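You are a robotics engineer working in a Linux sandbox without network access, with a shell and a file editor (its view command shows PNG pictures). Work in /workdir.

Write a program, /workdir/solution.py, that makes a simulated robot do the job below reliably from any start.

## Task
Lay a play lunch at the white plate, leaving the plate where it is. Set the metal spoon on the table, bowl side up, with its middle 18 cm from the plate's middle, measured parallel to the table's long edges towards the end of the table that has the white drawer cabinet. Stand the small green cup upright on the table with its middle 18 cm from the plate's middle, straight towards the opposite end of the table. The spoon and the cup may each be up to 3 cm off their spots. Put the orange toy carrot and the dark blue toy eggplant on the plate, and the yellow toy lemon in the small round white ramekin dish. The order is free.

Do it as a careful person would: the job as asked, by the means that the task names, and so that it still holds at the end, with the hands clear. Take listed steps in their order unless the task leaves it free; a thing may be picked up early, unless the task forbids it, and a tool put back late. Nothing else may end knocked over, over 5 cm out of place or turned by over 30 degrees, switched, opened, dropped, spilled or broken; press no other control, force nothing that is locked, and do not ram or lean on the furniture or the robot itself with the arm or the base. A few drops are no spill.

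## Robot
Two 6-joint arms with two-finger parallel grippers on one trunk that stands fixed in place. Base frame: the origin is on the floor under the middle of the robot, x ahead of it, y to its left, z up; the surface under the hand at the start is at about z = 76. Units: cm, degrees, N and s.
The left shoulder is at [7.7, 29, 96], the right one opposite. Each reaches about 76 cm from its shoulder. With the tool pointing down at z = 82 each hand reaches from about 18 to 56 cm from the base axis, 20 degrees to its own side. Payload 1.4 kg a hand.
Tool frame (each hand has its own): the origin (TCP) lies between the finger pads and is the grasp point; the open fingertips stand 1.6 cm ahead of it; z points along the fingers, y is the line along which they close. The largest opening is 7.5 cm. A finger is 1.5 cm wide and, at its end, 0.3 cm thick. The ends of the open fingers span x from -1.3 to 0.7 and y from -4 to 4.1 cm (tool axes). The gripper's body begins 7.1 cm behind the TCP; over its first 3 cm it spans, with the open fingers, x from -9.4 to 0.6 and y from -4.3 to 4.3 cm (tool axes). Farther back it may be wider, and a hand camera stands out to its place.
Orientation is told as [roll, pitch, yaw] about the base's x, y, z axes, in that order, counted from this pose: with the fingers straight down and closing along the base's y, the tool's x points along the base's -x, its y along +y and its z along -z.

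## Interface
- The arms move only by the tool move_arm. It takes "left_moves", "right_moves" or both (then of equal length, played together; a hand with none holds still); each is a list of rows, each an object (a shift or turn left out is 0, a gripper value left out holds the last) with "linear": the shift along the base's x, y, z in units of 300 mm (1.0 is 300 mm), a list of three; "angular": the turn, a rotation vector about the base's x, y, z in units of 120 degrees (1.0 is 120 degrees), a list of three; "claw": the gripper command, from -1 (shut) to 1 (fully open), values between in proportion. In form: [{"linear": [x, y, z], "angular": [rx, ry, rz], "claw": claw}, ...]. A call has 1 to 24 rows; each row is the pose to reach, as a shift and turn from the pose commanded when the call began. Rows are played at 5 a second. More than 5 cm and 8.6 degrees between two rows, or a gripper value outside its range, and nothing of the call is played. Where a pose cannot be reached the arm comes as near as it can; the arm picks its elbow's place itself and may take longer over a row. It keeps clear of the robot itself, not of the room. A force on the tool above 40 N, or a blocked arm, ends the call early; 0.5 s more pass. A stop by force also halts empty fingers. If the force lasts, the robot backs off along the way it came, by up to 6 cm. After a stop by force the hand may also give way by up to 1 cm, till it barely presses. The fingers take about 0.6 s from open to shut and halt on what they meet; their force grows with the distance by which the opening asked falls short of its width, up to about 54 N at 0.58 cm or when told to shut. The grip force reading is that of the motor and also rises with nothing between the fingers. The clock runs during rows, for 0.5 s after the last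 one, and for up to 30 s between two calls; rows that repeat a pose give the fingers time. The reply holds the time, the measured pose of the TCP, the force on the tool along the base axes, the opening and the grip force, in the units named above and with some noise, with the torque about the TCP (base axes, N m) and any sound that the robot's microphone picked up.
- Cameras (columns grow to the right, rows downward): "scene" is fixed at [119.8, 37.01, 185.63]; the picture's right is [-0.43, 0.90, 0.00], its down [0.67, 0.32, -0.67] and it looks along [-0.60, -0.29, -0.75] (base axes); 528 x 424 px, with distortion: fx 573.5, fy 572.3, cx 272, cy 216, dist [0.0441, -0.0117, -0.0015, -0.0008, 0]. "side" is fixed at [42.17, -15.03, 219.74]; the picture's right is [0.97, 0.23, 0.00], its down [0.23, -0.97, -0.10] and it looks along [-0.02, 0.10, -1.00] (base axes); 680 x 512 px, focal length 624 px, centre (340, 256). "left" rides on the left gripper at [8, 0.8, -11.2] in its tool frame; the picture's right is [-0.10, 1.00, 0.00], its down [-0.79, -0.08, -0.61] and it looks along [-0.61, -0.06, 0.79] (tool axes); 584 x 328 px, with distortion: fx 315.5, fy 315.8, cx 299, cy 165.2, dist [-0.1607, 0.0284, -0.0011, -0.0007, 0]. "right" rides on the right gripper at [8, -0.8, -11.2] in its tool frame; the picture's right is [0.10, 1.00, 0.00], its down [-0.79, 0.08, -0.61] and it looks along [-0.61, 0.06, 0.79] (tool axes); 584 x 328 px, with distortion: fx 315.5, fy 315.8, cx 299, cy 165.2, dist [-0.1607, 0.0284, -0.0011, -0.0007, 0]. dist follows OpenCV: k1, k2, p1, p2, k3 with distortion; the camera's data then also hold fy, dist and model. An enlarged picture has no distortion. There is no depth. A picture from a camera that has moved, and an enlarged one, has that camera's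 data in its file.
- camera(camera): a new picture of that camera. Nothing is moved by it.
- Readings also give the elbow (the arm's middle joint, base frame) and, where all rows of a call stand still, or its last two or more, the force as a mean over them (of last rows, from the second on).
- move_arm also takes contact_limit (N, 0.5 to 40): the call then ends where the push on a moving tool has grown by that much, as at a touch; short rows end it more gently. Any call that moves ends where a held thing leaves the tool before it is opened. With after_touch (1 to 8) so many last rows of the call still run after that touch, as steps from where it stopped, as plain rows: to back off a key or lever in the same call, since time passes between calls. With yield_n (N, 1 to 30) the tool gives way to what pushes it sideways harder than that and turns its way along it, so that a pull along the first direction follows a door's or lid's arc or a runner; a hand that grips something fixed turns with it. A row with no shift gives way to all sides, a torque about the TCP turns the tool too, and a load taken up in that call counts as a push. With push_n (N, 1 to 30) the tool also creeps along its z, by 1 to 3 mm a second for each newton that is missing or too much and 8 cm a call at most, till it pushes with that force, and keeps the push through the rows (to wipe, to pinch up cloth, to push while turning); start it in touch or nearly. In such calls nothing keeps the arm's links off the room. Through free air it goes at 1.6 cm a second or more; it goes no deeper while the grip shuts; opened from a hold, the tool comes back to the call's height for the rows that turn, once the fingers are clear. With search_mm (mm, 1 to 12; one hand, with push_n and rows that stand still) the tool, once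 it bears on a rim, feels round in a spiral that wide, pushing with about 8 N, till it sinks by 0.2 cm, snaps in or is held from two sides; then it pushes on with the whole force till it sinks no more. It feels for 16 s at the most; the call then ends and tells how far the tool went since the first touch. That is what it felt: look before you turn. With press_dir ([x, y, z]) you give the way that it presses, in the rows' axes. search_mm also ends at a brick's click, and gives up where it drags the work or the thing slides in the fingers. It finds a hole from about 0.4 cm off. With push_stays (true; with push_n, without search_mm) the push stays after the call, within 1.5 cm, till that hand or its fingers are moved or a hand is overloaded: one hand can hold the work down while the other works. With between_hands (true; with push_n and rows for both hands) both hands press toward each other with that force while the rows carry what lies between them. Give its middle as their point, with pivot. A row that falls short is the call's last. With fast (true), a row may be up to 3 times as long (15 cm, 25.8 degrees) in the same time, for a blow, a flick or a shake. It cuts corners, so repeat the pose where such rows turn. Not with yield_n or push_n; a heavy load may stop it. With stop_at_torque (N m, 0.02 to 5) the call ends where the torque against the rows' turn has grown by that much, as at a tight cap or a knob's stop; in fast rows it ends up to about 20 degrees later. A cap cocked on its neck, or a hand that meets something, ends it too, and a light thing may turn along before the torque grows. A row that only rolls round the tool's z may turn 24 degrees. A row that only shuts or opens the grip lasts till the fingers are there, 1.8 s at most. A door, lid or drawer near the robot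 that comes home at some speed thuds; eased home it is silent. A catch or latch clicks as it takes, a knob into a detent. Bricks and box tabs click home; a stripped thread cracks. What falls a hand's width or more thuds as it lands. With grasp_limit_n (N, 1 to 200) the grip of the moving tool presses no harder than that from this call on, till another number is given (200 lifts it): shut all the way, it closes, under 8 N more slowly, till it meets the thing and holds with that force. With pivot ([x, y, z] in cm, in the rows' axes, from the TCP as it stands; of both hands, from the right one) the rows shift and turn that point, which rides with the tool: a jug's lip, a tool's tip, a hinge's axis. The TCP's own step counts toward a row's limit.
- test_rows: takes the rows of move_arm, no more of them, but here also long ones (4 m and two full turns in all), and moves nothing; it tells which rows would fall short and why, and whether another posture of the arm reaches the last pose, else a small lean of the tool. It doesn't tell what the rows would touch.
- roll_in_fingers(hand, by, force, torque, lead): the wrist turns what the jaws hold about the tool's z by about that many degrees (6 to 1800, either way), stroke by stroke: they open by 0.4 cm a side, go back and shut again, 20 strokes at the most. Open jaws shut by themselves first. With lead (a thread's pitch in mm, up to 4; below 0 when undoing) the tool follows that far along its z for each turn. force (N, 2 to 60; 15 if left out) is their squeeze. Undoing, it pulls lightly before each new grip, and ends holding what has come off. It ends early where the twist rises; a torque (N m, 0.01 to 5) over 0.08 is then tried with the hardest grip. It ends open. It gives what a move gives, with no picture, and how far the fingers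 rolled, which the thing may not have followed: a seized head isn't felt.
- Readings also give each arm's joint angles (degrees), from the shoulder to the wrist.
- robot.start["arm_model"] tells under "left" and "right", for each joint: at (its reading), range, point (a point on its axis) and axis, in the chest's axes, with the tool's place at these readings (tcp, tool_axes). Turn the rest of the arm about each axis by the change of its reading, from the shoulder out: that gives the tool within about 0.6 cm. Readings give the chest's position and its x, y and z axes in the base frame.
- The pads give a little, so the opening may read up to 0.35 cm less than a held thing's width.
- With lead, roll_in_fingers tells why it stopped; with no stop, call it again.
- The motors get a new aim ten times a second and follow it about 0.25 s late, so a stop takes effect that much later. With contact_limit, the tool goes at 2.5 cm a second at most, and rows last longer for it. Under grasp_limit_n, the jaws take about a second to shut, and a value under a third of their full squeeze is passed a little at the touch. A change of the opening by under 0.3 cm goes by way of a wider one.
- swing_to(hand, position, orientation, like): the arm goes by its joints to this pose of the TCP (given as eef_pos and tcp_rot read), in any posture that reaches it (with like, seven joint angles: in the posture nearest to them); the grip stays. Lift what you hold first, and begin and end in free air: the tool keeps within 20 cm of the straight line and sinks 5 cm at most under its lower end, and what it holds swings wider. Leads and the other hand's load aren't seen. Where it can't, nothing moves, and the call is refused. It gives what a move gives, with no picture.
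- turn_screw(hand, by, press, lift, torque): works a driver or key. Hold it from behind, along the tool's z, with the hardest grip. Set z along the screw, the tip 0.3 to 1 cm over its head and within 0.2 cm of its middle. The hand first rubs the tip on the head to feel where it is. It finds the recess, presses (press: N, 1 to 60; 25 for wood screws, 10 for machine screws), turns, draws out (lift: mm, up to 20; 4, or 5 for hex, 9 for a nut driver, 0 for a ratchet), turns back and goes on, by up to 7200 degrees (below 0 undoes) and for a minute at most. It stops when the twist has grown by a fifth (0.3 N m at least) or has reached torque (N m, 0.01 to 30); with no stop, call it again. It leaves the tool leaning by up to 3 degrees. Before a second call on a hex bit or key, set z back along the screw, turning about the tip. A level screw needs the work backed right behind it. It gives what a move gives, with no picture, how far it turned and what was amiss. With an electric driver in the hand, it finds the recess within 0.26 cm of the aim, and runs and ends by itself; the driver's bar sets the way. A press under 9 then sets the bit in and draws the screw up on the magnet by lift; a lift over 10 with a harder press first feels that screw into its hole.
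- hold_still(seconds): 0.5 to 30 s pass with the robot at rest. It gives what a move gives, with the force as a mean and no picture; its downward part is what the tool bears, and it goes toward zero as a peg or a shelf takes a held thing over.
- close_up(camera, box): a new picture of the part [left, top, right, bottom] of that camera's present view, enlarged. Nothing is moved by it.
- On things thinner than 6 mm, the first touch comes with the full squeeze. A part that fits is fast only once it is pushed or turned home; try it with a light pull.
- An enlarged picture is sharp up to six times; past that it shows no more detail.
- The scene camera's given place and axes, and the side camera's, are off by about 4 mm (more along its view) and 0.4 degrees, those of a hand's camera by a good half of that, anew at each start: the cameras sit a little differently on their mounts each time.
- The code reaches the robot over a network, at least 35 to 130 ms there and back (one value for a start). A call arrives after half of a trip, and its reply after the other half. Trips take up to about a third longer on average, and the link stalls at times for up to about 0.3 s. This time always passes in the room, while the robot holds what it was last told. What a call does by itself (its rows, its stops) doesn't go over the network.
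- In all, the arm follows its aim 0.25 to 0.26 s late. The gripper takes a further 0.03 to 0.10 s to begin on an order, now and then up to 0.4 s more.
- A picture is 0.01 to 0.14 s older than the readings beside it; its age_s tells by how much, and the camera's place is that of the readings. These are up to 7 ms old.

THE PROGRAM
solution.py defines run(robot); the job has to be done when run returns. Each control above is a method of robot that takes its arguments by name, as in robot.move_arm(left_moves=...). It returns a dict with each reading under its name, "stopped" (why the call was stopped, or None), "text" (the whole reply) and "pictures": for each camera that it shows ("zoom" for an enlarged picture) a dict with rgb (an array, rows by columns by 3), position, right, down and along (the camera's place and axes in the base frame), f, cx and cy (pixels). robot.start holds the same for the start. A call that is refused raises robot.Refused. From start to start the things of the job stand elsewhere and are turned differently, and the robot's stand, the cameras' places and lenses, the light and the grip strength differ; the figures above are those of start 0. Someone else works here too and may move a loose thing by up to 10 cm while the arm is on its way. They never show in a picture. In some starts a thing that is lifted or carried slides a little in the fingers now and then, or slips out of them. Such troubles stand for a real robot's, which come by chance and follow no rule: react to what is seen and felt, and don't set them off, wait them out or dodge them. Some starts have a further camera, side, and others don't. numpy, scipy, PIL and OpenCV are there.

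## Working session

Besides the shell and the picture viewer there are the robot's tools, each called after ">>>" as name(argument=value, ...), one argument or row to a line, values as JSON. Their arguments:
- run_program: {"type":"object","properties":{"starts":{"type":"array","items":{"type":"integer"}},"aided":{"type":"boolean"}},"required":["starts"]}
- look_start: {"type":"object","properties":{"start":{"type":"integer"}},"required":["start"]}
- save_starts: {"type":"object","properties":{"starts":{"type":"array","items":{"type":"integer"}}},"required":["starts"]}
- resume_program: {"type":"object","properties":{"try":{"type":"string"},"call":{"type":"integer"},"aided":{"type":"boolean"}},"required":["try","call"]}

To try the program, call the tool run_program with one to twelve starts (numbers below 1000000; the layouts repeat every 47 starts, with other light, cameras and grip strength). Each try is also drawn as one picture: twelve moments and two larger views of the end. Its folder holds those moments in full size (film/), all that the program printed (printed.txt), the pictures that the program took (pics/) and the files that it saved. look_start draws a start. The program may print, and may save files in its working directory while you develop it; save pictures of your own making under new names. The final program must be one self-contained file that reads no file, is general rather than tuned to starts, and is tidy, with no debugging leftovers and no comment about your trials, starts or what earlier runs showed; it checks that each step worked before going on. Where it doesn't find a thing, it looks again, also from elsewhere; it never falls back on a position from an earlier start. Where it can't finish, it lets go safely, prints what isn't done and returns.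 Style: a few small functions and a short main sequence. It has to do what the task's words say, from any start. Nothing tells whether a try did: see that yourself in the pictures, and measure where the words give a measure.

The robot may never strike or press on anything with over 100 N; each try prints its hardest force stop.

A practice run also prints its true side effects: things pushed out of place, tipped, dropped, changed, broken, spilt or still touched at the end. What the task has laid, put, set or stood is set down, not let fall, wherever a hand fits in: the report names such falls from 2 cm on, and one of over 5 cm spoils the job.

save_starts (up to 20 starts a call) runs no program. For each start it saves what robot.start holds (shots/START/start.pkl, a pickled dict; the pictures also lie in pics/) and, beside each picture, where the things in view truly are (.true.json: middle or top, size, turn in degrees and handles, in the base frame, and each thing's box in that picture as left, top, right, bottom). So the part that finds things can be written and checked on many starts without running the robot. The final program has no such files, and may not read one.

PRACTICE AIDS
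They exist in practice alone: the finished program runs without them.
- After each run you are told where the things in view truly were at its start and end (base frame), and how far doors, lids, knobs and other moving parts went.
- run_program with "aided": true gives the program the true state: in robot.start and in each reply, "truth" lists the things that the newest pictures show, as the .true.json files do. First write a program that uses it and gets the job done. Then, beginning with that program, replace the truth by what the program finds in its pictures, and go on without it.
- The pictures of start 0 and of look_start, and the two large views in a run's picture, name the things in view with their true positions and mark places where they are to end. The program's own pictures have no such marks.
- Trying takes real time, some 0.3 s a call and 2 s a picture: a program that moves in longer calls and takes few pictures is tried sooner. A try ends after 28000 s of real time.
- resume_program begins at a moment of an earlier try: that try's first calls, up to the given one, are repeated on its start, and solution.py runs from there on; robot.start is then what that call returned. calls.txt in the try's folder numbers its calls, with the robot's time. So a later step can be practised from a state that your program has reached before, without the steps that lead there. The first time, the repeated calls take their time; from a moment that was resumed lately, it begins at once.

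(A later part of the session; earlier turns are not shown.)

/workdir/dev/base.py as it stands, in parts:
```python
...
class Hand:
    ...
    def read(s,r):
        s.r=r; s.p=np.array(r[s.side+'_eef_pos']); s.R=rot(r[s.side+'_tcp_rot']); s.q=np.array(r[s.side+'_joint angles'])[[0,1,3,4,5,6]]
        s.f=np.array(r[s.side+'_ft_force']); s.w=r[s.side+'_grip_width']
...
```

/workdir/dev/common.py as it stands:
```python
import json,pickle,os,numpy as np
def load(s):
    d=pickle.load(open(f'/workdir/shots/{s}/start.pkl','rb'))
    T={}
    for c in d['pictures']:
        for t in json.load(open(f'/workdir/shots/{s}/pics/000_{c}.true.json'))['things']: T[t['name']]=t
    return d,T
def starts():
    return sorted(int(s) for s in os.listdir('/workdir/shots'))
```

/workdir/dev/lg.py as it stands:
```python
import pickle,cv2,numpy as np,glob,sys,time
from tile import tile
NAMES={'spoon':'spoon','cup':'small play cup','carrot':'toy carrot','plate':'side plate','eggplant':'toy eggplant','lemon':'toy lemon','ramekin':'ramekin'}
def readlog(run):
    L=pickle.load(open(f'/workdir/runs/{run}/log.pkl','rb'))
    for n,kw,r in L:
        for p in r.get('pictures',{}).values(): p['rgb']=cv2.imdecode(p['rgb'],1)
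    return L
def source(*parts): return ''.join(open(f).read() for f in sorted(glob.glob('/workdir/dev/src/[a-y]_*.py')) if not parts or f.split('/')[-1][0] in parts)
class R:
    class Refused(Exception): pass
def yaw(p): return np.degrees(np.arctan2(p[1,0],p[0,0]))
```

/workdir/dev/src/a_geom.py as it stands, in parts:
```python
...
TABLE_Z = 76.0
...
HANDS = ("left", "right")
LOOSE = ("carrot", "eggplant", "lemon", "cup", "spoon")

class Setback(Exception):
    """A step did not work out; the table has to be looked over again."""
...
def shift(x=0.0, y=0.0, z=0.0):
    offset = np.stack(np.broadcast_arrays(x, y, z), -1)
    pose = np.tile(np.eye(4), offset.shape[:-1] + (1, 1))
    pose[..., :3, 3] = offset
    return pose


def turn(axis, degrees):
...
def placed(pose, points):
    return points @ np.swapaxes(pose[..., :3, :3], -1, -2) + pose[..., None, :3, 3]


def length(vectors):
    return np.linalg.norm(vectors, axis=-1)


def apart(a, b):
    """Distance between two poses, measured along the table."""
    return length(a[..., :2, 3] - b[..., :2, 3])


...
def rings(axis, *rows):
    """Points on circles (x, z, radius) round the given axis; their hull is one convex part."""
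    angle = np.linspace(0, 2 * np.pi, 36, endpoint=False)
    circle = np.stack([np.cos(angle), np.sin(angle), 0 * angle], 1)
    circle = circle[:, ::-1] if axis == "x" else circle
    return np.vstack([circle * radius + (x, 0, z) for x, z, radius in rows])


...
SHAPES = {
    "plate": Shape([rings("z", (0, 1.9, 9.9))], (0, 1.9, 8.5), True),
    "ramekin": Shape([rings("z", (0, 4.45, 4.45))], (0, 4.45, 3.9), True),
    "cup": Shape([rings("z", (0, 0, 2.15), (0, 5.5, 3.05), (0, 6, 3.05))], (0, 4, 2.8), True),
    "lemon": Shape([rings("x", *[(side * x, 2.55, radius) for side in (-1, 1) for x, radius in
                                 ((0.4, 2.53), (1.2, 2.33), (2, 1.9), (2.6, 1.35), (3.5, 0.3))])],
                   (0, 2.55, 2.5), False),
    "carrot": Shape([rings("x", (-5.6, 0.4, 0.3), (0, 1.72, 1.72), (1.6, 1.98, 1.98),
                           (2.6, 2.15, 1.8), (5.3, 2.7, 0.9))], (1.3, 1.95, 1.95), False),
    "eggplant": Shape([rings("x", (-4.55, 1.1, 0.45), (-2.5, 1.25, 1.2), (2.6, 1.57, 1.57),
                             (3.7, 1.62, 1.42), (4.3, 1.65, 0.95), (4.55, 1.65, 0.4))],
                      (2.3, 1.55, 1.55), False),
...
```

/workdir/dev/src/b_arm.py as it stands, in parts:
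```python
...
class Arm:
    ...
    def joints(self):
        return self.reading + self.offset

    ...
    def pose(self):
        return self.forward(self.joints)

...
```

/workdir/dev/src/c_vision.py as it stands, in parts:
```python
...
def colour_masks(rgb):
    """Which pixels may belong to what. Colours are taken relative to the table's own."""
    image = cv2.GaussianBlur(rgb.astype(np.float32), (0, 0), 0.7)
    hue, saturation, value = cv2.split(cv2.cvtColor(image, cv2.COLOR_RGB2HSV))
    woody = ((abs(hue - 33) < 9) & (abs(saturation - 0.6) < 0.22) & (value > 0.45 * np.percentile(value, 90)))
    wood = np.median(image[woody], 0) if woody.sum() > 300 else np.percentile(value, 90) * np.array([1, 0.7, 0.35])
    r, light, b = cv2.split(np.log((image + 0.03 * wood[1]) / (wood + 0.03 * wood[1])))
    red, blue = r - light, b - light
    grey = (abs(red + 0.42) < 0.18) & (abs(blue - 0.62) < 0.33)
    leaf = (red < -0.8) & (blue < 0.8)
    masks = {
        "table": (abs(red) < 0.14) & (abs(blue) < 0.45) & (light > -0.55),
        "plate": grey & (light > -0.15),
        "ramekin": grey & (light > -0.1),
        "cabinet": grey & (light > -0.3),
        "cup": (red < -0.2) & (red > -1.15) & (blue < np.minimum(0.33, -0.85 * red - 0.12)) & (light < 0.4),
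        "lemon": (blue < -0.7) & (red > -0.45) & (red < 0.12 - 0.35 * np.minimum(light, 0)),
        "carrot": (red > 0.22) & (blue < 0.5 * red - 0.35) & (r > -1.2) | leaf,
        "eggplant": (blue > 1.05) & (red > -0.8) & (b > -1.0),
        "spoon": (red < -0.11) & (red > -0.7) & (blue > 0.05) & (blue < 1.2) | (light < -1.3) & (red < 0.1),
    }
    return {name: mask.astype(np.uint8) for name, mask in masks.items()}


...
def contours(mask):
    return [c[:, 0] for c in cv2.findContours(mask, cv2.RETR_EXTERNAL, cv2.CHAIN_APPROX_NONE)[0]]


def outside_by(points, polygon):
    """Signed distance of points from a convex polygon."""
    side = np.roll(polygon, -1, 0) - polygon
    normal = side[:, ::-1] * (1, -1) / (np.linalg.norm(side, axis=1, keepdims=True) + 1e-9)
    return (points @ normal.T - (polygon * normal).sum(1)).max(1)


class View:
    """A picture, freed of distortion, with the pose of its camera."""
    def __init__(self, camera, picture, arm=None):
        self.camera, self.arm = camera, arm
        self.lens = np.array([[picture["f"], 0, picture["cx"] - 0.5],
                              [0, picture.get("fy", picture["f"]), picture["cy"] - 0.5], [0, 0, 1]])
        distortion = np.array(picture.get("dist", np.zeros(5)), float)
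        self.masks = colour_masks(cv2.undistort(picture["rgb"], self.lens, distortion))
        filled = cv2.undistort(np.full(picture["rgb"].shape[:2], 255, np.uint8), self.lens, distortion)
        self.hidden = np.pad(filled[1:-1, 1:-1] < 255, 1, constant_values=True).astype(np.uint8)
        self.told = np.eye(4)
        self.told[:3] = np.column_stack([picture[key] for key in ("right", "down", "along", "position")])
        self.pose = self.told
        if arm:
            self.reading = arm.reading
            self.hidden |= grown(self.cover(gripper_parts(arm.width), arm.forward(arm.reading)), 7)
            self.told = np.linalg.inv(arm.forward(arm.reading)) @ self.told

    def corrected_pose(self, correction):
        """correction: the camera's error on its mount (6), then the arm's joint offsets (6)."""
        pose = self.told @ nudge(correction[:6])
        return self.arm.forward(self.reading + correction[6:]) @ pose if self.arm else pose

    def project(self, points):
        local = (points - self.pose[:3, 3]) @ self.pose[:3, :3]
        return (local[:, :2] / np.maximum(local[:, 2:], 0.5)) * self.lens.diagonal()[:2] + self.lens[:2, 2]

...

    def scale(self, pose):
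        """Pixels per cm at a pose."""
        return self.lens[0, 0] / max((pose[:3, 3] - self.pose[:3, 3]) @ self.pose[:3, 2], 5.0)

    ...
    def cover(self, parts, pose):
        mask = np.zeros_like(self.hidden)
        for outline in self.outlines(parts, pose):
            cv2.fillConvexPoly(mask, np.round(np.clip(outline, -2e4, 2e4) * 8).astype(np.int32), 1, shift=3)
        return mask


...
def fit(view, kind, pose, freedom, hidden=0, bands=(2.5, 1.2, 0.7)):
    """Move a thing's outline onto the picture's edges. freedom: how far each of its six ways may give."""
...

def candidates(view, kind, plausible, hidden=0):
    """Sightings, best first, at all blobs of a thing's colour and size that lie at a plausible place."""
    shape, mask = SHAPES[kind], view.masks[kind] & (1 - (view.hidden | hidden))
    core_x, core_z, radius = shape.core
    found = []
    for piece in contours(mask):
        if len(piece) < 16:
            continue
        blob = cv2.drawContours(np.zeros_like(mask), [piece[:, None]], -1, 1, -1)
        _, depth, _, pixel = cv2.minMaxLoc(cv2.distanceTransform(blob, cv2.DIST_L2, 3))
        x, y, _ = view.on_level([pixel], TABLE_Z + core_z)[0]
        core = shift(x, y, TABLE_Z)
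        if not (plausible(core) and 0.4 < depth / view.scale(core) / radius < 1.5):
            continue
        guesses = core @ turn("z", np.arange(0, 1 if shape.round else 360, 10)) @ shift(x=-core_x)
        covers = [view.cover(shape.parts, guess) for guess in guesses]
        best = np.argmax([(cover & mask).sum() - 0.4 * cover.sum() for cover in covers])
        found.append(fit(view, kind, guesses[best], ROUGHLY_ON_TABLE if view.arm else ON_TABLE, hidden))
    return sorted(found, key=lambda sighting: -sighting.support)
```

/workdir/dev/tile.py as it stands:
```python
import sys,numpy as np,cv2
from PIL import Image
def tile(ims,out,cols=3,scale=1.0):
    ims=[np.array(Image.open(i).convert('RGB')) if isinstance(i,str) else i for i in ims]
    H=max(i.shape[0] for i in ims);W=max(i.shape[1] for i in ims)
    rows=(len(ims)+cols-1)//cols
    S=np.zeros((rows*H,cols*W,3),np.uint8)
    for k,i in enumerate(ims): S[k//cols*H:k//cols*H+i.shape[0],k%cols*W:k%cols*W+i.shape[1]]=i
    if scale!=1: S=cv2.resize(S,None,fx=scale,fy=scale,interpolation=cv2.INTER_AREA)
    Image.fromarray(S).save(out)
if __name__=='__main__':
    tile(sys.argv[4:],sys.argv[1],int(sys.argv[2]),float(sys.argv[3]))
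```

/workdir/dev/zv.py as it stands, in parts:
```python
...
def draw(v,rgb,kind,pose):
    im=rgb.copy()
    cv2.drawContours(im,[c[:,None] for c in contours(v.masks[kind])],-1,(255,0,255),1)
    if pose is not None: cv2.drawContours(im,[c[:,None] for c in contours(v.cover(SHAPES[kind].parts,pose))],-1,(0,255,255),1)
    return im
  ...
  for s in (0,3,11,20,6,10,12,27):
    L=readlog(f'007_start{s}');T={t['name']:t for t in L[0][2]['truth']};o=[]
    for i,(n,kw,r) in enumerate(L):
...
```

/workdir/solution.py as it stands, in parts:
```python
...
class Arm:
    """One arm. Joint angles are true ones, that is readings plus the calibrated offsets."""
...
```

View /workdir/dev/t.png

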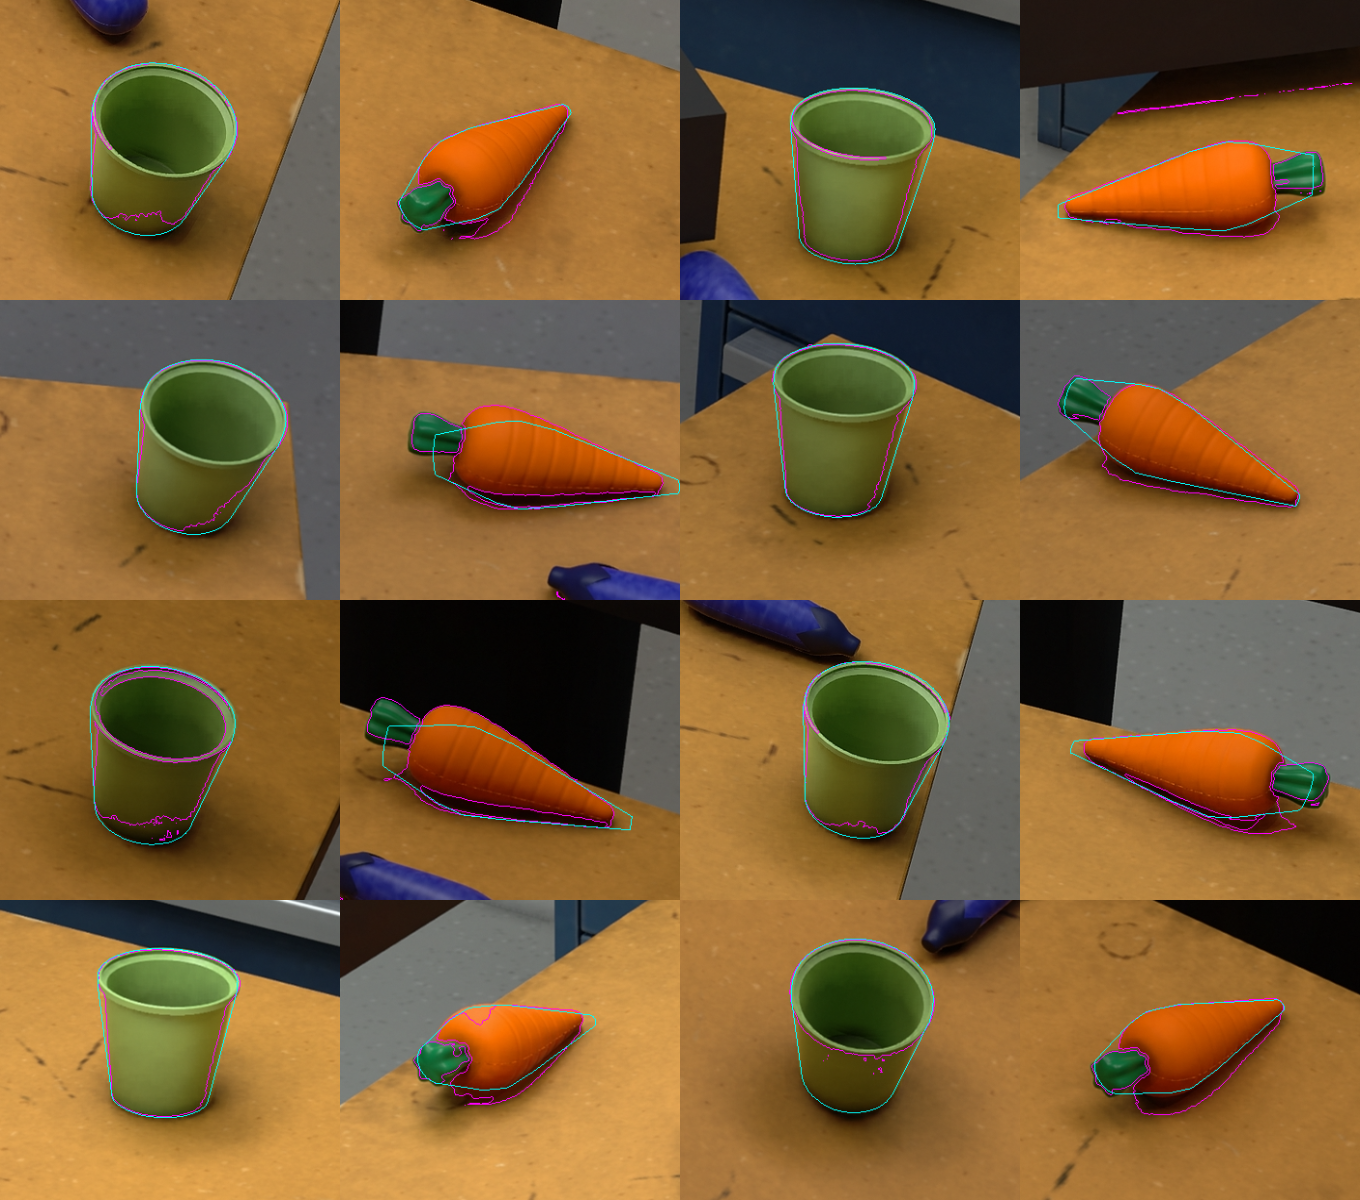

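```bash
cd /workdir/dev; cat > sc.py <<'E'
from lg import *
exec(source('a','b','c').replace("    grey = ","    global CH; CH=(red,blue,light,r,b)\n    grey = "))
for j,s in enumerate((0,11,6,12,27)):
    L=readlog(f'007_start{s}');T={t['name']:t for t in L[0][2]['truth']}
    for i,(n,kw,r) in enumerate(L):
        if kw.get('kind')=='carrot':
            p=L[i-1][2]['pictures']['zoom'];v=View('scene',p)
            _,d,_,(x,y)=cv2.minMaxLoc(cv2.distanceTransform(v.masks['carrot'],cv2.DIST_L2,3))
            for c,nm in zip(CH,'red blue light r'.split()):
                if nm!='light':print(s,nm.ljust(5),' '.join(f'{a*100:4.0f}' for a in c[y-48:y+72:5,x+10]))
E
python3 sc.py
```

```text
0 red     47   46   47   46   47   48   48   47   49   49   50   53   55   56   61   70   80   85   79   87   71   50   30   19
0 blue  -204 -256 -246 -253 -245 -240 -240 -238 -243 -238 -218 -229 -216 -197 -194 -189 -161 -109  -51  -68  -42  -29  -32  -29
0 r       23   26   25   26   25   22   18   16   13   11    8    2   -1   -5  -12  -22  -30  -38  -51  -87  -87  -70  -57  -43
11 red      2   38   46   44   43   44   44   45   47   49   51   53   55   57   62   72   90   73  114   98   91   67   26   12
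11 blue    -2  -88 -148 -106  -96  -97 -119 -152 -217 -259 -258 -247 -238 -231 -214 -201 -154  -65 -111  -36   -6  -29  -53  -42
11 r       -1   19   28   29   30   29   27   24   21   18   14    9    4   -2  -10  -19  -32  -30  -51 -108 -175 -155  -73  -42
6 red     36   41   46   44   43   45   47   47   49   50   52   55   59   69   87   94  103  119  126  136  120   85   61   23
6 blue    47 -109 -209 -130 -129 -155 -175 -223 -225 -225 -214 -201 -197 -175 -155 -132 -126 -101  -83  -43   12    1  -18  -44
6 r     -257   20   21   26   26   23   19   16   13    8    4   -1   -7  -16  -25  -27  -33  -42  -48  -73 -153 -184 -141  -68
12 red      2   37   42   45   48   49   51   52   54   55   60   64   69   78   82   71   90   79   60   20    9    5    3    1
12 blue     0  -61 -117 -185 -238 -231 -237 -230 -222 -198 -180 -180 -163 -167 -114  -64  -86  -74  -86  -56  -40  -26  -10   -6
12 r       -3   16   16   16   12    8    5   -0   -5  -11  -18  -25  -28  -37  -46  -61 -104 -103 -108  -77  -55  -38  -25  -18
27 red      7   46   45   45   47   48   49   49   49   51   53   56   60   64   74   83   94  106  124   95   65   39   21   13
27 blue   -10 -235 -239 -202 -251 -235 -247 -232 -234 -227 -215 -203 -193 -196 -186 -169 -128 -116  -16  -29  -45  -38  -35  -30
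27 r        3   25   26   26   23   21   19   17   15   10    6    2   -5  -10  -18  -24  -33  -43 -110 -112  -93  -75  -48  -34
```

```bash
cd /workdir/dev; python3 - <<'E'
p='/workdir/dev/src/c_vision.py';s=open(p).read()
s=s.replace("""(red > 0.22) & (blue < 0.5 * red - 0.35) & (r > -1.2) | leaf""","""(red > 0.27) & (blue < np.minimum(r, 0) - 0.2) | leaf""")
s=s.replace("""(blue > 1.05) & (red > -0.8) & (b > -1.0),""","""(blue > 1.05 + 0.2 * np.minimum(light + 0.5, 0)) & (red > -0.8) & (b > -1.2),""")
open(p,'w').write(s)
p='/workdir/dev/src/a_geom.py';s=open(p).read()
s=s.replace("""rings("x", (-5.6, 0.4, 0.3), (0, 1.72, 1.72), (1.6, 1.98, 1.98),
                           (2.6, 2.15, 1.8), (5.3, 2.7, 0.9))], (1.3, 1.95, 1.95)""","""rings("x", (-5.6, 0.4, 0.3), (0, 1.66, 1.66), (2, 2, 2),
                           (2.9, 2.15, 1.8), (5.6, 2.7, 0.85))], (1.6, 1.95, 1.95)""")
open(p,'w').write(s)
import pickle
pics,log,truth=pickle.load(open('reg_004_start0.pkl','rb'));print(log[0].keys(),type(truth),len(log))
E
python3 zv.py carrot,eggplant; grep -n "log\[\|e\['\|l\['" reg2.py | head
```

```text
dict_keys(['side', 'cp', 'cR', 'p', 'R', 'q', 'f', 'pic', 'x', 'ncc', 'dp']) <class 'list'> 44
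0 (425, 528) spo NONE | cup 0.88 0.7,-0.8 | car 0.94 0.4,-0.8 Y-0 | pla 1.00 0.5,-0.9 | egg 0.99 0.7,-0.8 Y0 | lem 1.00 0.2,-1.1 Y0 | ram 1.00 0.1,-1.3
3 (425, 528) spo 0.96 1.9,-0.5 Y1 | cup 0.83 2.3,-0.8 | car 0.88 2.1,-0.7 Y1 | pla 1.00 1.3,-0.4 | egg 1.00 1.9,-0.7 Y-1 | lem 1.00 2.1,-0.3 Y-3 | ram 1.00 1.5,-0.2
11 (425, 528) spo 1.00 0.5,0.8 Y-1 | cup 0.85 0.7,0.7 | car 0.88 0.6,1.0 Y-1 | pla 1.00 0.4,0.6 | egg 1.00 0.6,0.8 Y-0 | lem 1.00 0.2,1.1 Y-1 | ram 1.00 -0.1,1.0
20 (425, 528) spo 1.00 -1.0,0.3 Y0 | cup 0.81 -1.4,0.7 | car 0.90 -1.3,0.6 Y1 | pla 1.00 -1.0,0.6 | egg 0.93 -1.2,0.6 Y-1 | lem 0.92 -1.1,0.2 Y-7 | ram 1.00 -1.0,0.2
6 (425, 528) spo 0.98 0.9,-0.7 Y0 | cup 0.78 1.0,-0.6 | car 0.88 0.7,-0.7 Y-1 | pla 1.00 0.7,-0.7 | egg 0.98 0.8,-0.6 Y1 | lem 1.00 0.8,-0.7 Y-1 | ram 1.00 0.6,-0.9
10 (425, 528) spo NONE | cup 0.89 0.1,0.5 | car 0.88 0.2,0.4 Y-0 | pla 1.00 0.0,0.6 | egg 0.89 0.1,0.5 Y-2 | lem 0.98 0.5,1.0 Y-0 | ram 1.00 0.3,0.8
12 (425, 528) spo NONE | cup 0.92 -1.1,1.3 | car 0.91 -1.4,1.6 Y0 | pla 1.00 -1.1,1.1 | egg 1.00 -1.3,1.4 Y1 | lem 0.79 -1.3,1.0 Y-1 | ram 1.00 -1.4,1.2
27 (425, 528) spo 1.00 -0.8,-0.5 Y0 | cup 0.58 -1.0,-0.5 | car 0.92 -1.3,-0.6 Y0 | pla 1.00 -0.8,-0.4 | egg 0.97 -1.1,-0.5 Y1 | lem 0.85 -0.9,-0.7 Y-5 | ram 1.00 -0.8,-0.5
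27:        mx=np.percentile([l['pic']['rgb'][...,0] for l in log if l['side']==side],90,axis=0)
30:        c=l['pic'];g,m=ortho2(c,fm[l['side']]);h=np.clip(hp(g,m),-.08,.03)
32:        if len(idx[0])<2000: l['ncc']=0;continue
51:        l['x']=x;l['ncc']=-r.fun
53:        l['dp']=c['position']+x[:3]+dR.apply(l['p']-c['position'])-l['p']
54:        if l['ncc']>.5: print(run[-2:],l['side'][0],'%.2f'%l['ncc'],l['q'].round(),'dTCP',l['dp'].round(1),'dR base',x[3:].round(1),'tool',(x[3:]@l['R']).round(1))
```

View /workdir/dev/t.png

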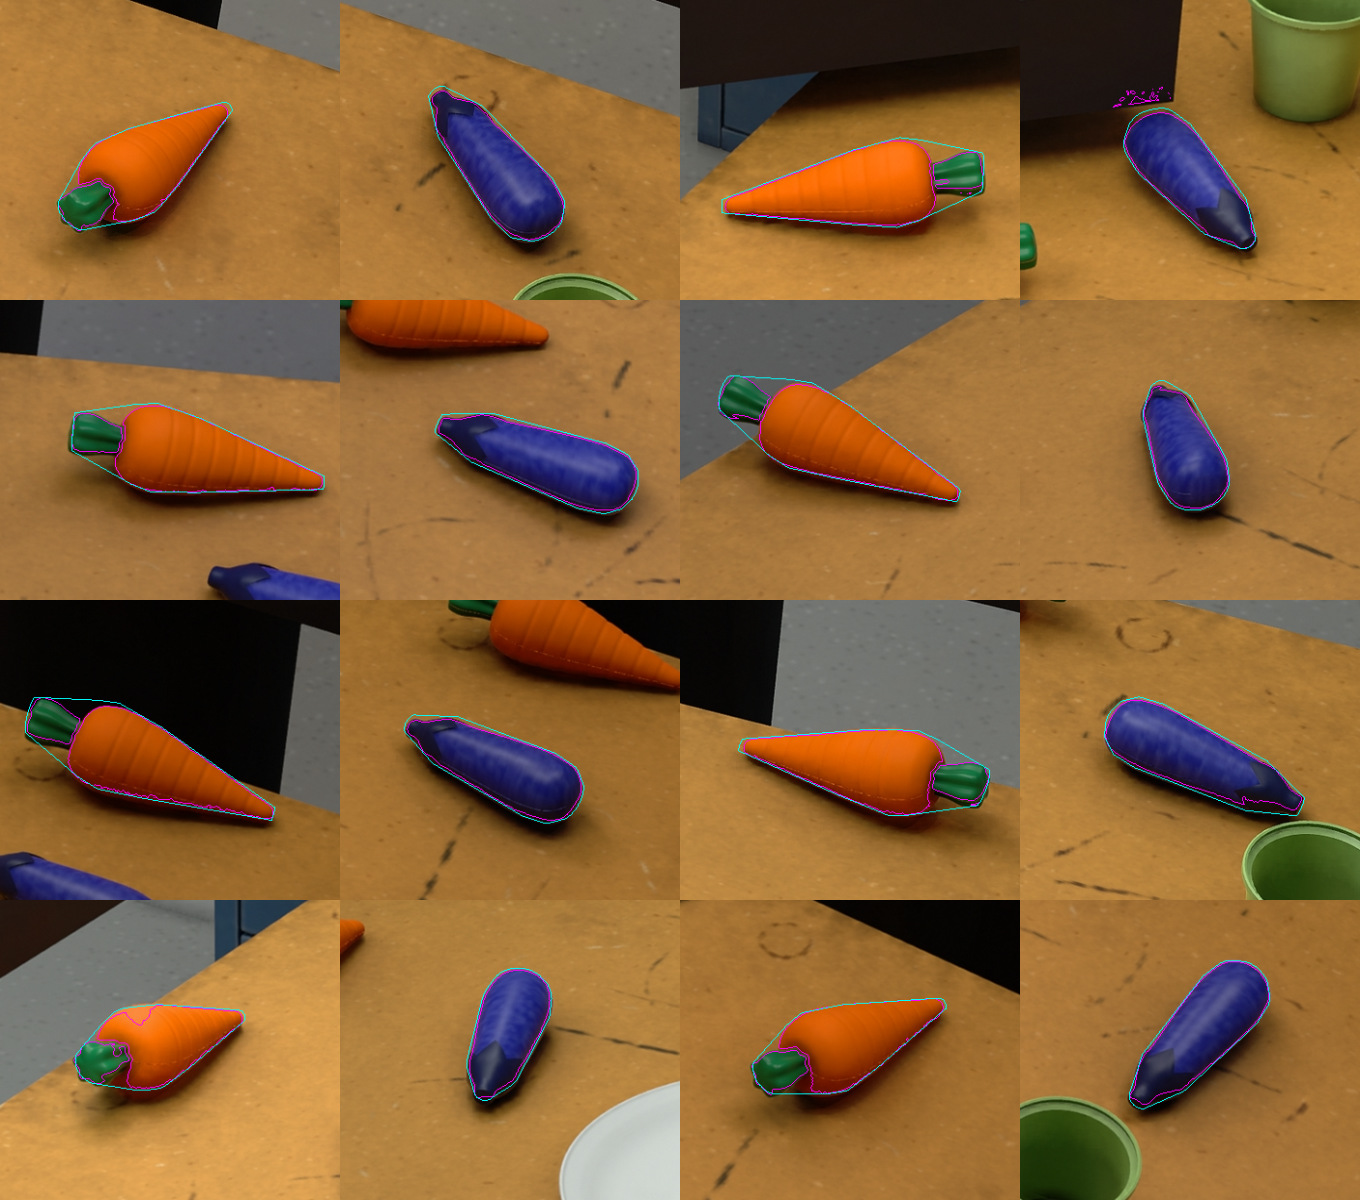

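```bash
cd /workdir/dev; cat > hv.py <<'E'
from lg import *
from common import load
exec(source('a','b','c'))
from zv import draw
res={};ims={}
for s in (0,6,13):
    pics,log,truth=pickle.load(open(f'reg_004_start{s}.pkl','rb'));T={t['name']:t for t in truth}
    r=R();r.start=load(s)[0];A={n:Arm(r,n) for n in HANDS}
    for l in log:
        if l['ncc']<.55: continue
        a=A[l['side']];a.reading=l['q'];a.width=7.5
        v=View(a.name,l['pic'],a);P=v.pose.copy();P[:3,3]+=l['x'][:3];P[:3,:3]=Rotation.from_rotvec(l['x'][3:],degrees=True).as_matrix()@P[:3,:3];v.pose=P
        for k,n in NAMES.items():
            tp=shift(*T[n]['centre'][:2],76)
            u=v.project(tp[None,:3,3])[0]
            if not(0<u[0]<584 and 0<u[1]<328): continue
            c=candidates(v,k,lambda p:apart(p,tp)<9)
            if not c: res.setdefault(k+'_none',[]).append([0]);continue
            c=c[0]
            if c.visible<.6: continue
            cz=SHAPES[k].core[1]
            m=c.pose[:3,3]+(0,0,cz)-P[:3,3];d=tp[:3,3]+(0,0,cz)-P[:3,3]
            lat=(m/length(m)*length(d)-d)@P[:3,:3]
            res.setdefault(k,[]).append([c.support,length(m)/length(d),lat[0],lat[1],length(d),c.visible])
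            ims.setdefault(k,[]).append((c.support,v,l['pic'],c))
np.set_printoptions(precision=3,suppress=True)
for k,x in sorted(res.items()):
    x=np.array(x)
    if 'none' in k: print(k,len(x));continue
    g=x[:,0]>.6
    print(k,len(x),g.sum(),'sup',np.percentile(x[:,0],[10,50]),'ratio',np.percentile(x[g,1],[10,50,90]),'lat med',np.median(x[g,2:4],0),'p90',np.percentile(abs(x[g,2:4]),90,axis=0))
out=[]
for k in sys.argv[1].split(','):
    l=sorted(ims[k],key=lambda t:t[0])
    for sup,v,p,c in l[:4]+l[len(l)//2:][:1]:
        im=draw(v,cv2.undistort(p['rgb'],v.lens,p['dist']),k,c.pose);u=v.project(placed(c.pose,np.array([[0,0,1.5]])))[0]
        h=int(v.scale(c.pose)*(13 if k in('plate','spoon') else 7));im=cv2.resize(cv2.getRectSubPix(im,(2*h,2*h),tuple(u)),(250,250));cv2.putText(im,f'{sup:.2f}',(3,15),0,.5,(255,255,255));out.append(im)
tile(out,'t.png',5,1)
E
time python3 hv.py cup,lemon,ramekin,eggplant,spoon
```

```text
carrot 35 35 sup [0.852 0.917] ratio [0.989 1.009 1.061] lat med [0.089 0.11 ] p90 [0.661 0.744]
carrot_none 5
cup 7 7 sup [0.958 0.995] ratio [1.006 1.025 1.04 ] lat med [ 0.093 -0.092] p90 [0.448 0.423]
cup_none 26
eggplant 24 24 sup [0.806 1.   ] ratio [1.019 1.039 1.055] lat med [0.129 0.256] p90 [0.537 0.627]
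eggplant_none 7
lemon 13 13 sup [0.898 0.968] ratio [0.955 0.978 1.012] lat med [ 0.053 -0.118] p90 [0.46  0.469]
lemon_none 15
plate 17 17 sup [1. 1.] ratio [0.978 0.996 1.004] lat med [0.101 0.145] p90 [0.462 0.385]
plate_none 27
ramekin 17 17 sup [1. 1.] ratio [0.964 0.982 0.999] lat med [-0.215 -0.097] p90 [0.674 0.428]
ramekin_none 38
spoon 35 32 sup [0.703 0.996] ratio [0.942 0.982 0.997] lat med [0.263 0.079] p90 [0.495 0.436]
spoon_none 19
real	0m23.023s
user	0m22.055s
sys	0m2.239s
```

View /workdir/dev/t.png

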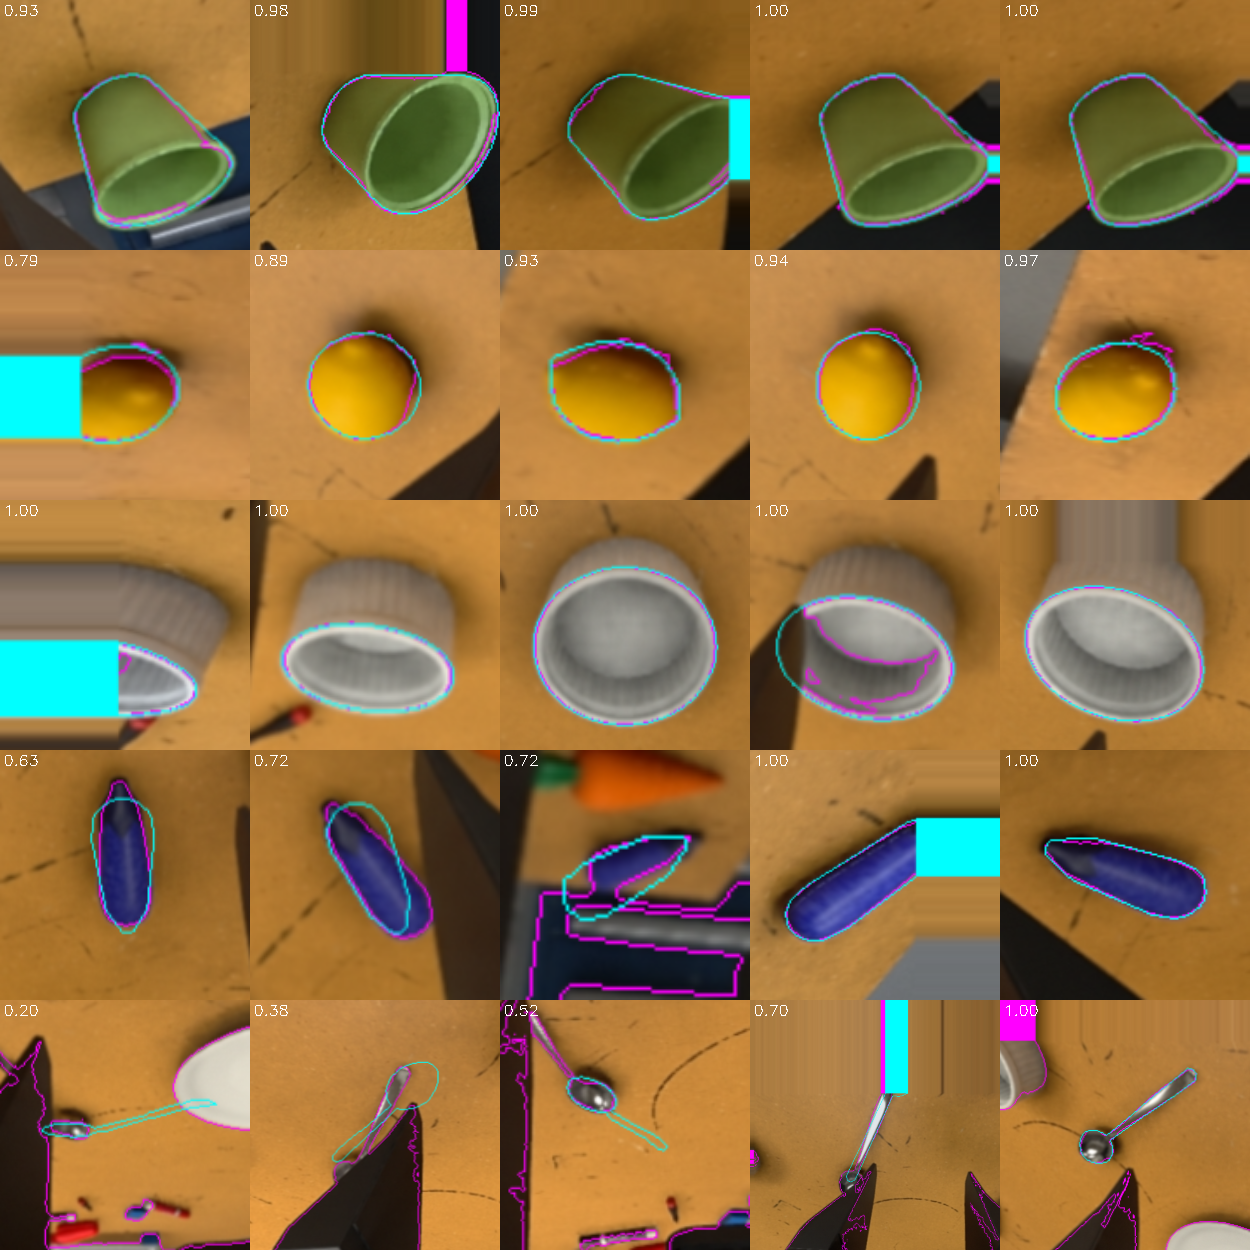

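```bash
cd /workdir/dev; python3 - <<'E'
from lg import *
L=readlog('007_start0')
ps=[p for n,kw,r in L for c,p in r.get('pictures',{}).items() if c in('scene','zoom')]
for p in ps[1:4]: print(p['along'],p['right'],p['f'],p['cx'],p['cy'])
p='/workdir/dev/src/a_geom.py';s=open(p).read()
s=s.replace("""rings("x", (-4.55, 1.1, 0.45), (-2.5, 1.25, 1.2), (2.6, 1.57, 1.57),
                             (3.7, 1.62, 1.42), (4.3, 1.65, 0.95), (4.55, 1.65, 0.4))""","""rings("x", (-4.5, 1.1, 0.42), (-2.5, 1.25, 1.14), (2.6, 1.55, 1.5),
                             (3.6, 1.6, 1.35), (4.2, 1.65, 0.92), (4.5, 1.65, 0.4))""")
s=s.replace("""(0, 0, 2.15), (0, 5.5, 3.05), (0, 6, 3.05)""","""(0, 0, 2.1), (0, 5.6, 3), (0, 6, 3)""").replace("""(0, 4.45, 4.45))]""","""(0, 4.45, 4.5))]""")
open(p,'w').write(s)
p='/workdir/dev/src/c_vision.py';s=open(p).read()
s=s.replace("""        self.told = np.eye(4)
""","""        self.off_table = beyond_hull(self.masks["table"])
        self.told = np.eye(4)
""")
s=s.replace('''def outside_by(''','''def beyond_hull(mask):
    pieces = contours(cv2.morphologyEx(mask, cv2.MORPH_OPEN, np.ones((3, 3))))
    areas = [cv2.contourArea(piece) for piece in pieces]
    beyond = np.ones_like(mask)
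    if pieces:
        large = [piece for piece, area in zip(pieces, areas) if area >= 0.03 * max(areas)]
        cv2.fillConvexPoly(beyond, cv2.convexHull(np.vstack(large)), 0)
    return beyond


def outside_by(''')
i=s.index("        guesses = core @")
s=s[:i]+'''        guesses = core @ turn("z", np.arange(0, 1 if shape.round else 360, 10)) @ shift(x=-core_x)
        covers = [view.cover(shape.parts, guess) for guess in guesses]
        best = guesses[np.argmax([(cover & mask).sum() - 0.4 * cover.sum() for cover in covers])]
        ends = [fit(view, kind, best @ turn("z", angle), freedom, hidden) for angle in (0, 180)[:1 + shape.tapers]]
        found.append(max(ends, key=lambda sighting: sighting.support))
    return sorted(found, key=lambda sighting: -sighting.support)
'''
s=s.replace("def candidates(view, kind, plausible, hidden=0):","def candidates(view, kind, plausible, freedom, hidden=0):")
s=s.replace("[:1 + shape.tapers]]","[:1 + (kind in VEGETABLES)]]")
s=s.replace('''    def scale(self, pose):''','''    def sample(self, mask, points):
        """A mask's values at points in the room; 0 outside the picture."""
        x, y = np.round(self.project(points)).astype(int).T
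        return np.pad(mask, 1)[np.clip(y + 1, 0, mask.shape[0] + 1), np.clip(x + 1, 0, mask.shape[1] + 1)] > 0

    def scale(self, pose):''')
open(p,'w').write(s)
p='/workdir/dev/src/a_geom.py';s=open(p).read()
s=s.replace('''LOOSE = ("carrot", "eggplant", "lemon", "cup", "spoon")''','''DISHES, VEGETABLES = ("plate", "ramekin"), ("carrot", "eggplant")
LOOSE = VEGETABLES + ("lemon", "cup", "spoon")''')
open(p,'w').write(s)
E
cat > src/d_table.py <<'E'


# ---------------------------------------------------------------- table and calibration

class Table:
    """The table's rectangle as the views show it. along points to the cabinet's end, if that was seen."""

    def __init__(self, views):
        x, y = np.meshgrid(np.arange(-80.0, 170), np.arange(-170.0, 170))
        points = np.c_[x.ravel(), y.ravel(), np.full(x.size, TABLE_Z)]

        def shown(pick):
            hits = [view.sample(pick(view) & (1 - view.hidden), points) for view in views]
            return np.any(hits, 0).reshape(x.shape).astype(np.uint8)

        seen, wood = shown(lambda view: 1), shown(lambda view: view.masks["table"])
        top, other = largest_patch(wood, 3).ravel(), (seen > wood).ravel()
        if top.sum() < 500:
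            raise Setback("the table is not in view")
        # The right turn of the rectangle is the one that takes in least of what is not wood.
        counts = []
        for angle in np.arange(0, 90, 0.5):
            self.enclose(points[top], angle)
            counts.append((self.margin(points[other]) > 0).sum())
        self.enclose(points[top], np.argmin(counts) / 2)
        on_top = (other & (self.margin(points) > 1)).reshape(x.shape).astype(np.uint8)
        self.clutter = points[cv2.morphologyEx(on_top, cv2.MORPH_OPEN, np.ones((2, 2))).ravel() > 0]
        self.white = points, on_top & shown(lambda view: view.masks["cabinet"])
        self.along = None

    def enclose(self, points, angle):
        self.axes = turn("z", angle)[:3, :2]
        self.low, self.high = np.percentile(points @ self.axes, (0.2, 99.8), axis=0)

    def margin(self, points):
        """How far points lie inside the table's edge."""
        local = points @ self.axes
        return np.minimum(local - self.low, self.high - local).min(-1)

    def find_cabinet(self, dishes):
        points, white = self.white
        for pose in dishes:
            white = white & (length(points - pose[:3, 3]) > 16).reshape(white.shape)
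        cabinet = points[largest_patch(white, 5).ravel()]
        long = np.argmax(self.high - self.low)
        if len(cabinet) > 100:
            off_middle = cabinet.mean(0) @ self.axes[:, long] - (self.low + self.high)[long] / 2
            self.along = self.axes[:, long] * np.sign(off_middle)


def largest_patch(mask, least_width):
    _, labels, stats, _ = cv2.connectedComponentsWithStats(
        cv2.morphologyEx(mask, cv2.MORPH_OPEN, np.ones((least_width, least_width))))
    return labels == 1 + np.argmax(np.r_[stats[1:, cv2.CC_STAT_AREA], 0])


# Expected errors: a camera's place and turn on its mount, then the offsets of its arm's joints.
FIXED_CAMERA_ERROR = np.array([0.4, 0.4, 0.8, 0.4, 0.4, 0.4] + [0.01] * 6)
HAND_CAMERA_ERROR = np.array([0.2, 0.2, 0.2, 0.25, 0.25, 0.25, 0.4, 0.4, 1.0, 3.0, 2.0, 2.5])


def core_of(kind, pose):
    x, z, _ = SHAPES[kind].core
    return (pose @ (x, 0, z, 1))[..., :3]


def calibration(sightings):
    """The errors of cameras and joints with which all (view, kind, sighting) agree best."""
    views = list({id(view): view for view, _, _ in sightings}.values())
    cameras, kinds = sorted({view.camera for view in views}), sorted({kind for _, kind, _ in sightings})
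    spread = np.array([HAND_CAMERA_ERROR if camera in HANDS else FIXED_CAMERA_ERROR for camera in cameras])
    of_view = [views.index(view) for view, _, _ in sightings]
    of_kind = np.array([kinds.index(kind) for _, kind, _ in sightings])
    cores = np.array([core_of(kind, sighting.pose) for _, kind, sighting in sightings])
    rays = np.array([(core - view.pose[:3, 3]) @ view.pose[:3, :3] for core, (view, _, _) in zip(cores, sightings)])
    trust = np.array([sighting.support * sighting.visible ** 2 for _, _, sighting in sightings])[:, None]
    by_hand = np.array([view.camera in HANDS for view, _, _ in sightings])
    marks = np.array([np.median(cores[of_kind == i, :2], 0) for i in range(len(kinds))])
    levels = [TABLE_Z + SHAPES[kind].core[1] for kind in kinds]

    def errors(unknowns):
        return dict(zip(cameras, unknowns[:spread.size].reshape(spread.shape) * spread))

    def misfit(unknowns):
        error, (dx, dy, size) = errors(unknowns), unknowns[spread.size:].reshape(3, -1)
        eyes = np.array([view.corrected_pose(error[view.camera]) for view in views])[of_view]
        places = np.c_[marks + 5 * np.c_[dx, dy], levels][of_kind]
        expected = np.einsum("ni,nij->nj", places - eyes[:, :3, 3], eyes[:, :3, :3])
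        ratio = length(rays) / length(expected)
        sideways = (expected * ratio[:, None] - rays) / np.where(by_hand, 0.1 + 0.003 * length(rays), 0.15)[:, None]
        gaps = np.c_[sideways, by_hand * (ratio - 1 - 0.015 * size[of_kind]) / 0.02] * trust
        return np.r_[(gaps / (1 + (gaps ** 2).sum(1, keepdims=True) / 4) ** 0.3).ravel(), unknowns]

    return errors(least_squares(misfit, np.zeros(spread.size + 3 * len(kinds)), ftol=1e-4).x)
E
cat > tt.py <<'E'
from lg import *
from common import *
exec(source('a','b','c','d'))
for cam in('scene','side'):
  o=[]
  for s in starts():
    d,T=load(s);t0=time.time();t=Table([View(cam,d['pictures'][cam])])
    o.append(round(float((np.degrees(np.arctan2(t.axes[1,0],t.axes[0,0]))-T['work table']['yaw']+45)%90-45),1))
  print(cam,o,time.time()-t0)
E
python3 tt.py
```

```text
[-0.6006 -0.2876 -0.7461] [-0.4319  0.9019  0.    ] 573.5 272.0 216.0
[-0.6006 -0.2876 -0.7461] [-0.4319  0.9019  0.    ] 2469.8 376.3 318.1
[-0.6006 -0.2876 -0.7461] [-0.4319  0.9019  0.    ] 3061.9 -473.2 -132.3
scene [0.0, 0.0, 0.0, 0.0, 0.0, 0.0, 0.0, 0.0, 0.0, 0.0, 0.0, -0.5, 0.0, 0.0, 0.0, 0.0, 0.0, 0.0, 0.0, 0.0, 0.0, 0.0, 0.0, 0.0, 0.0, 0.0, 0.0, 0.0, -1.0, 0.0, 0.0, 0.0, 0.0, 0.0] 0.5685214996337891
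side [0.0, 0.0, 0.0, 0.0, 0.0, 0.0, 0.0, 0.0, 0.0, 0.0, 0.0, 0.0, 0.0, 0.0, 0.0, 0.0, 0.0, 0.0, 0.0, 0.0, 0.0, 0.0, 0.0, 0.0, 0.0, 0.0, 0.0, 0.0, 0.0, 0.0, 0.0, 0.0, 0.0, 0.0] 0.471768856048584
```

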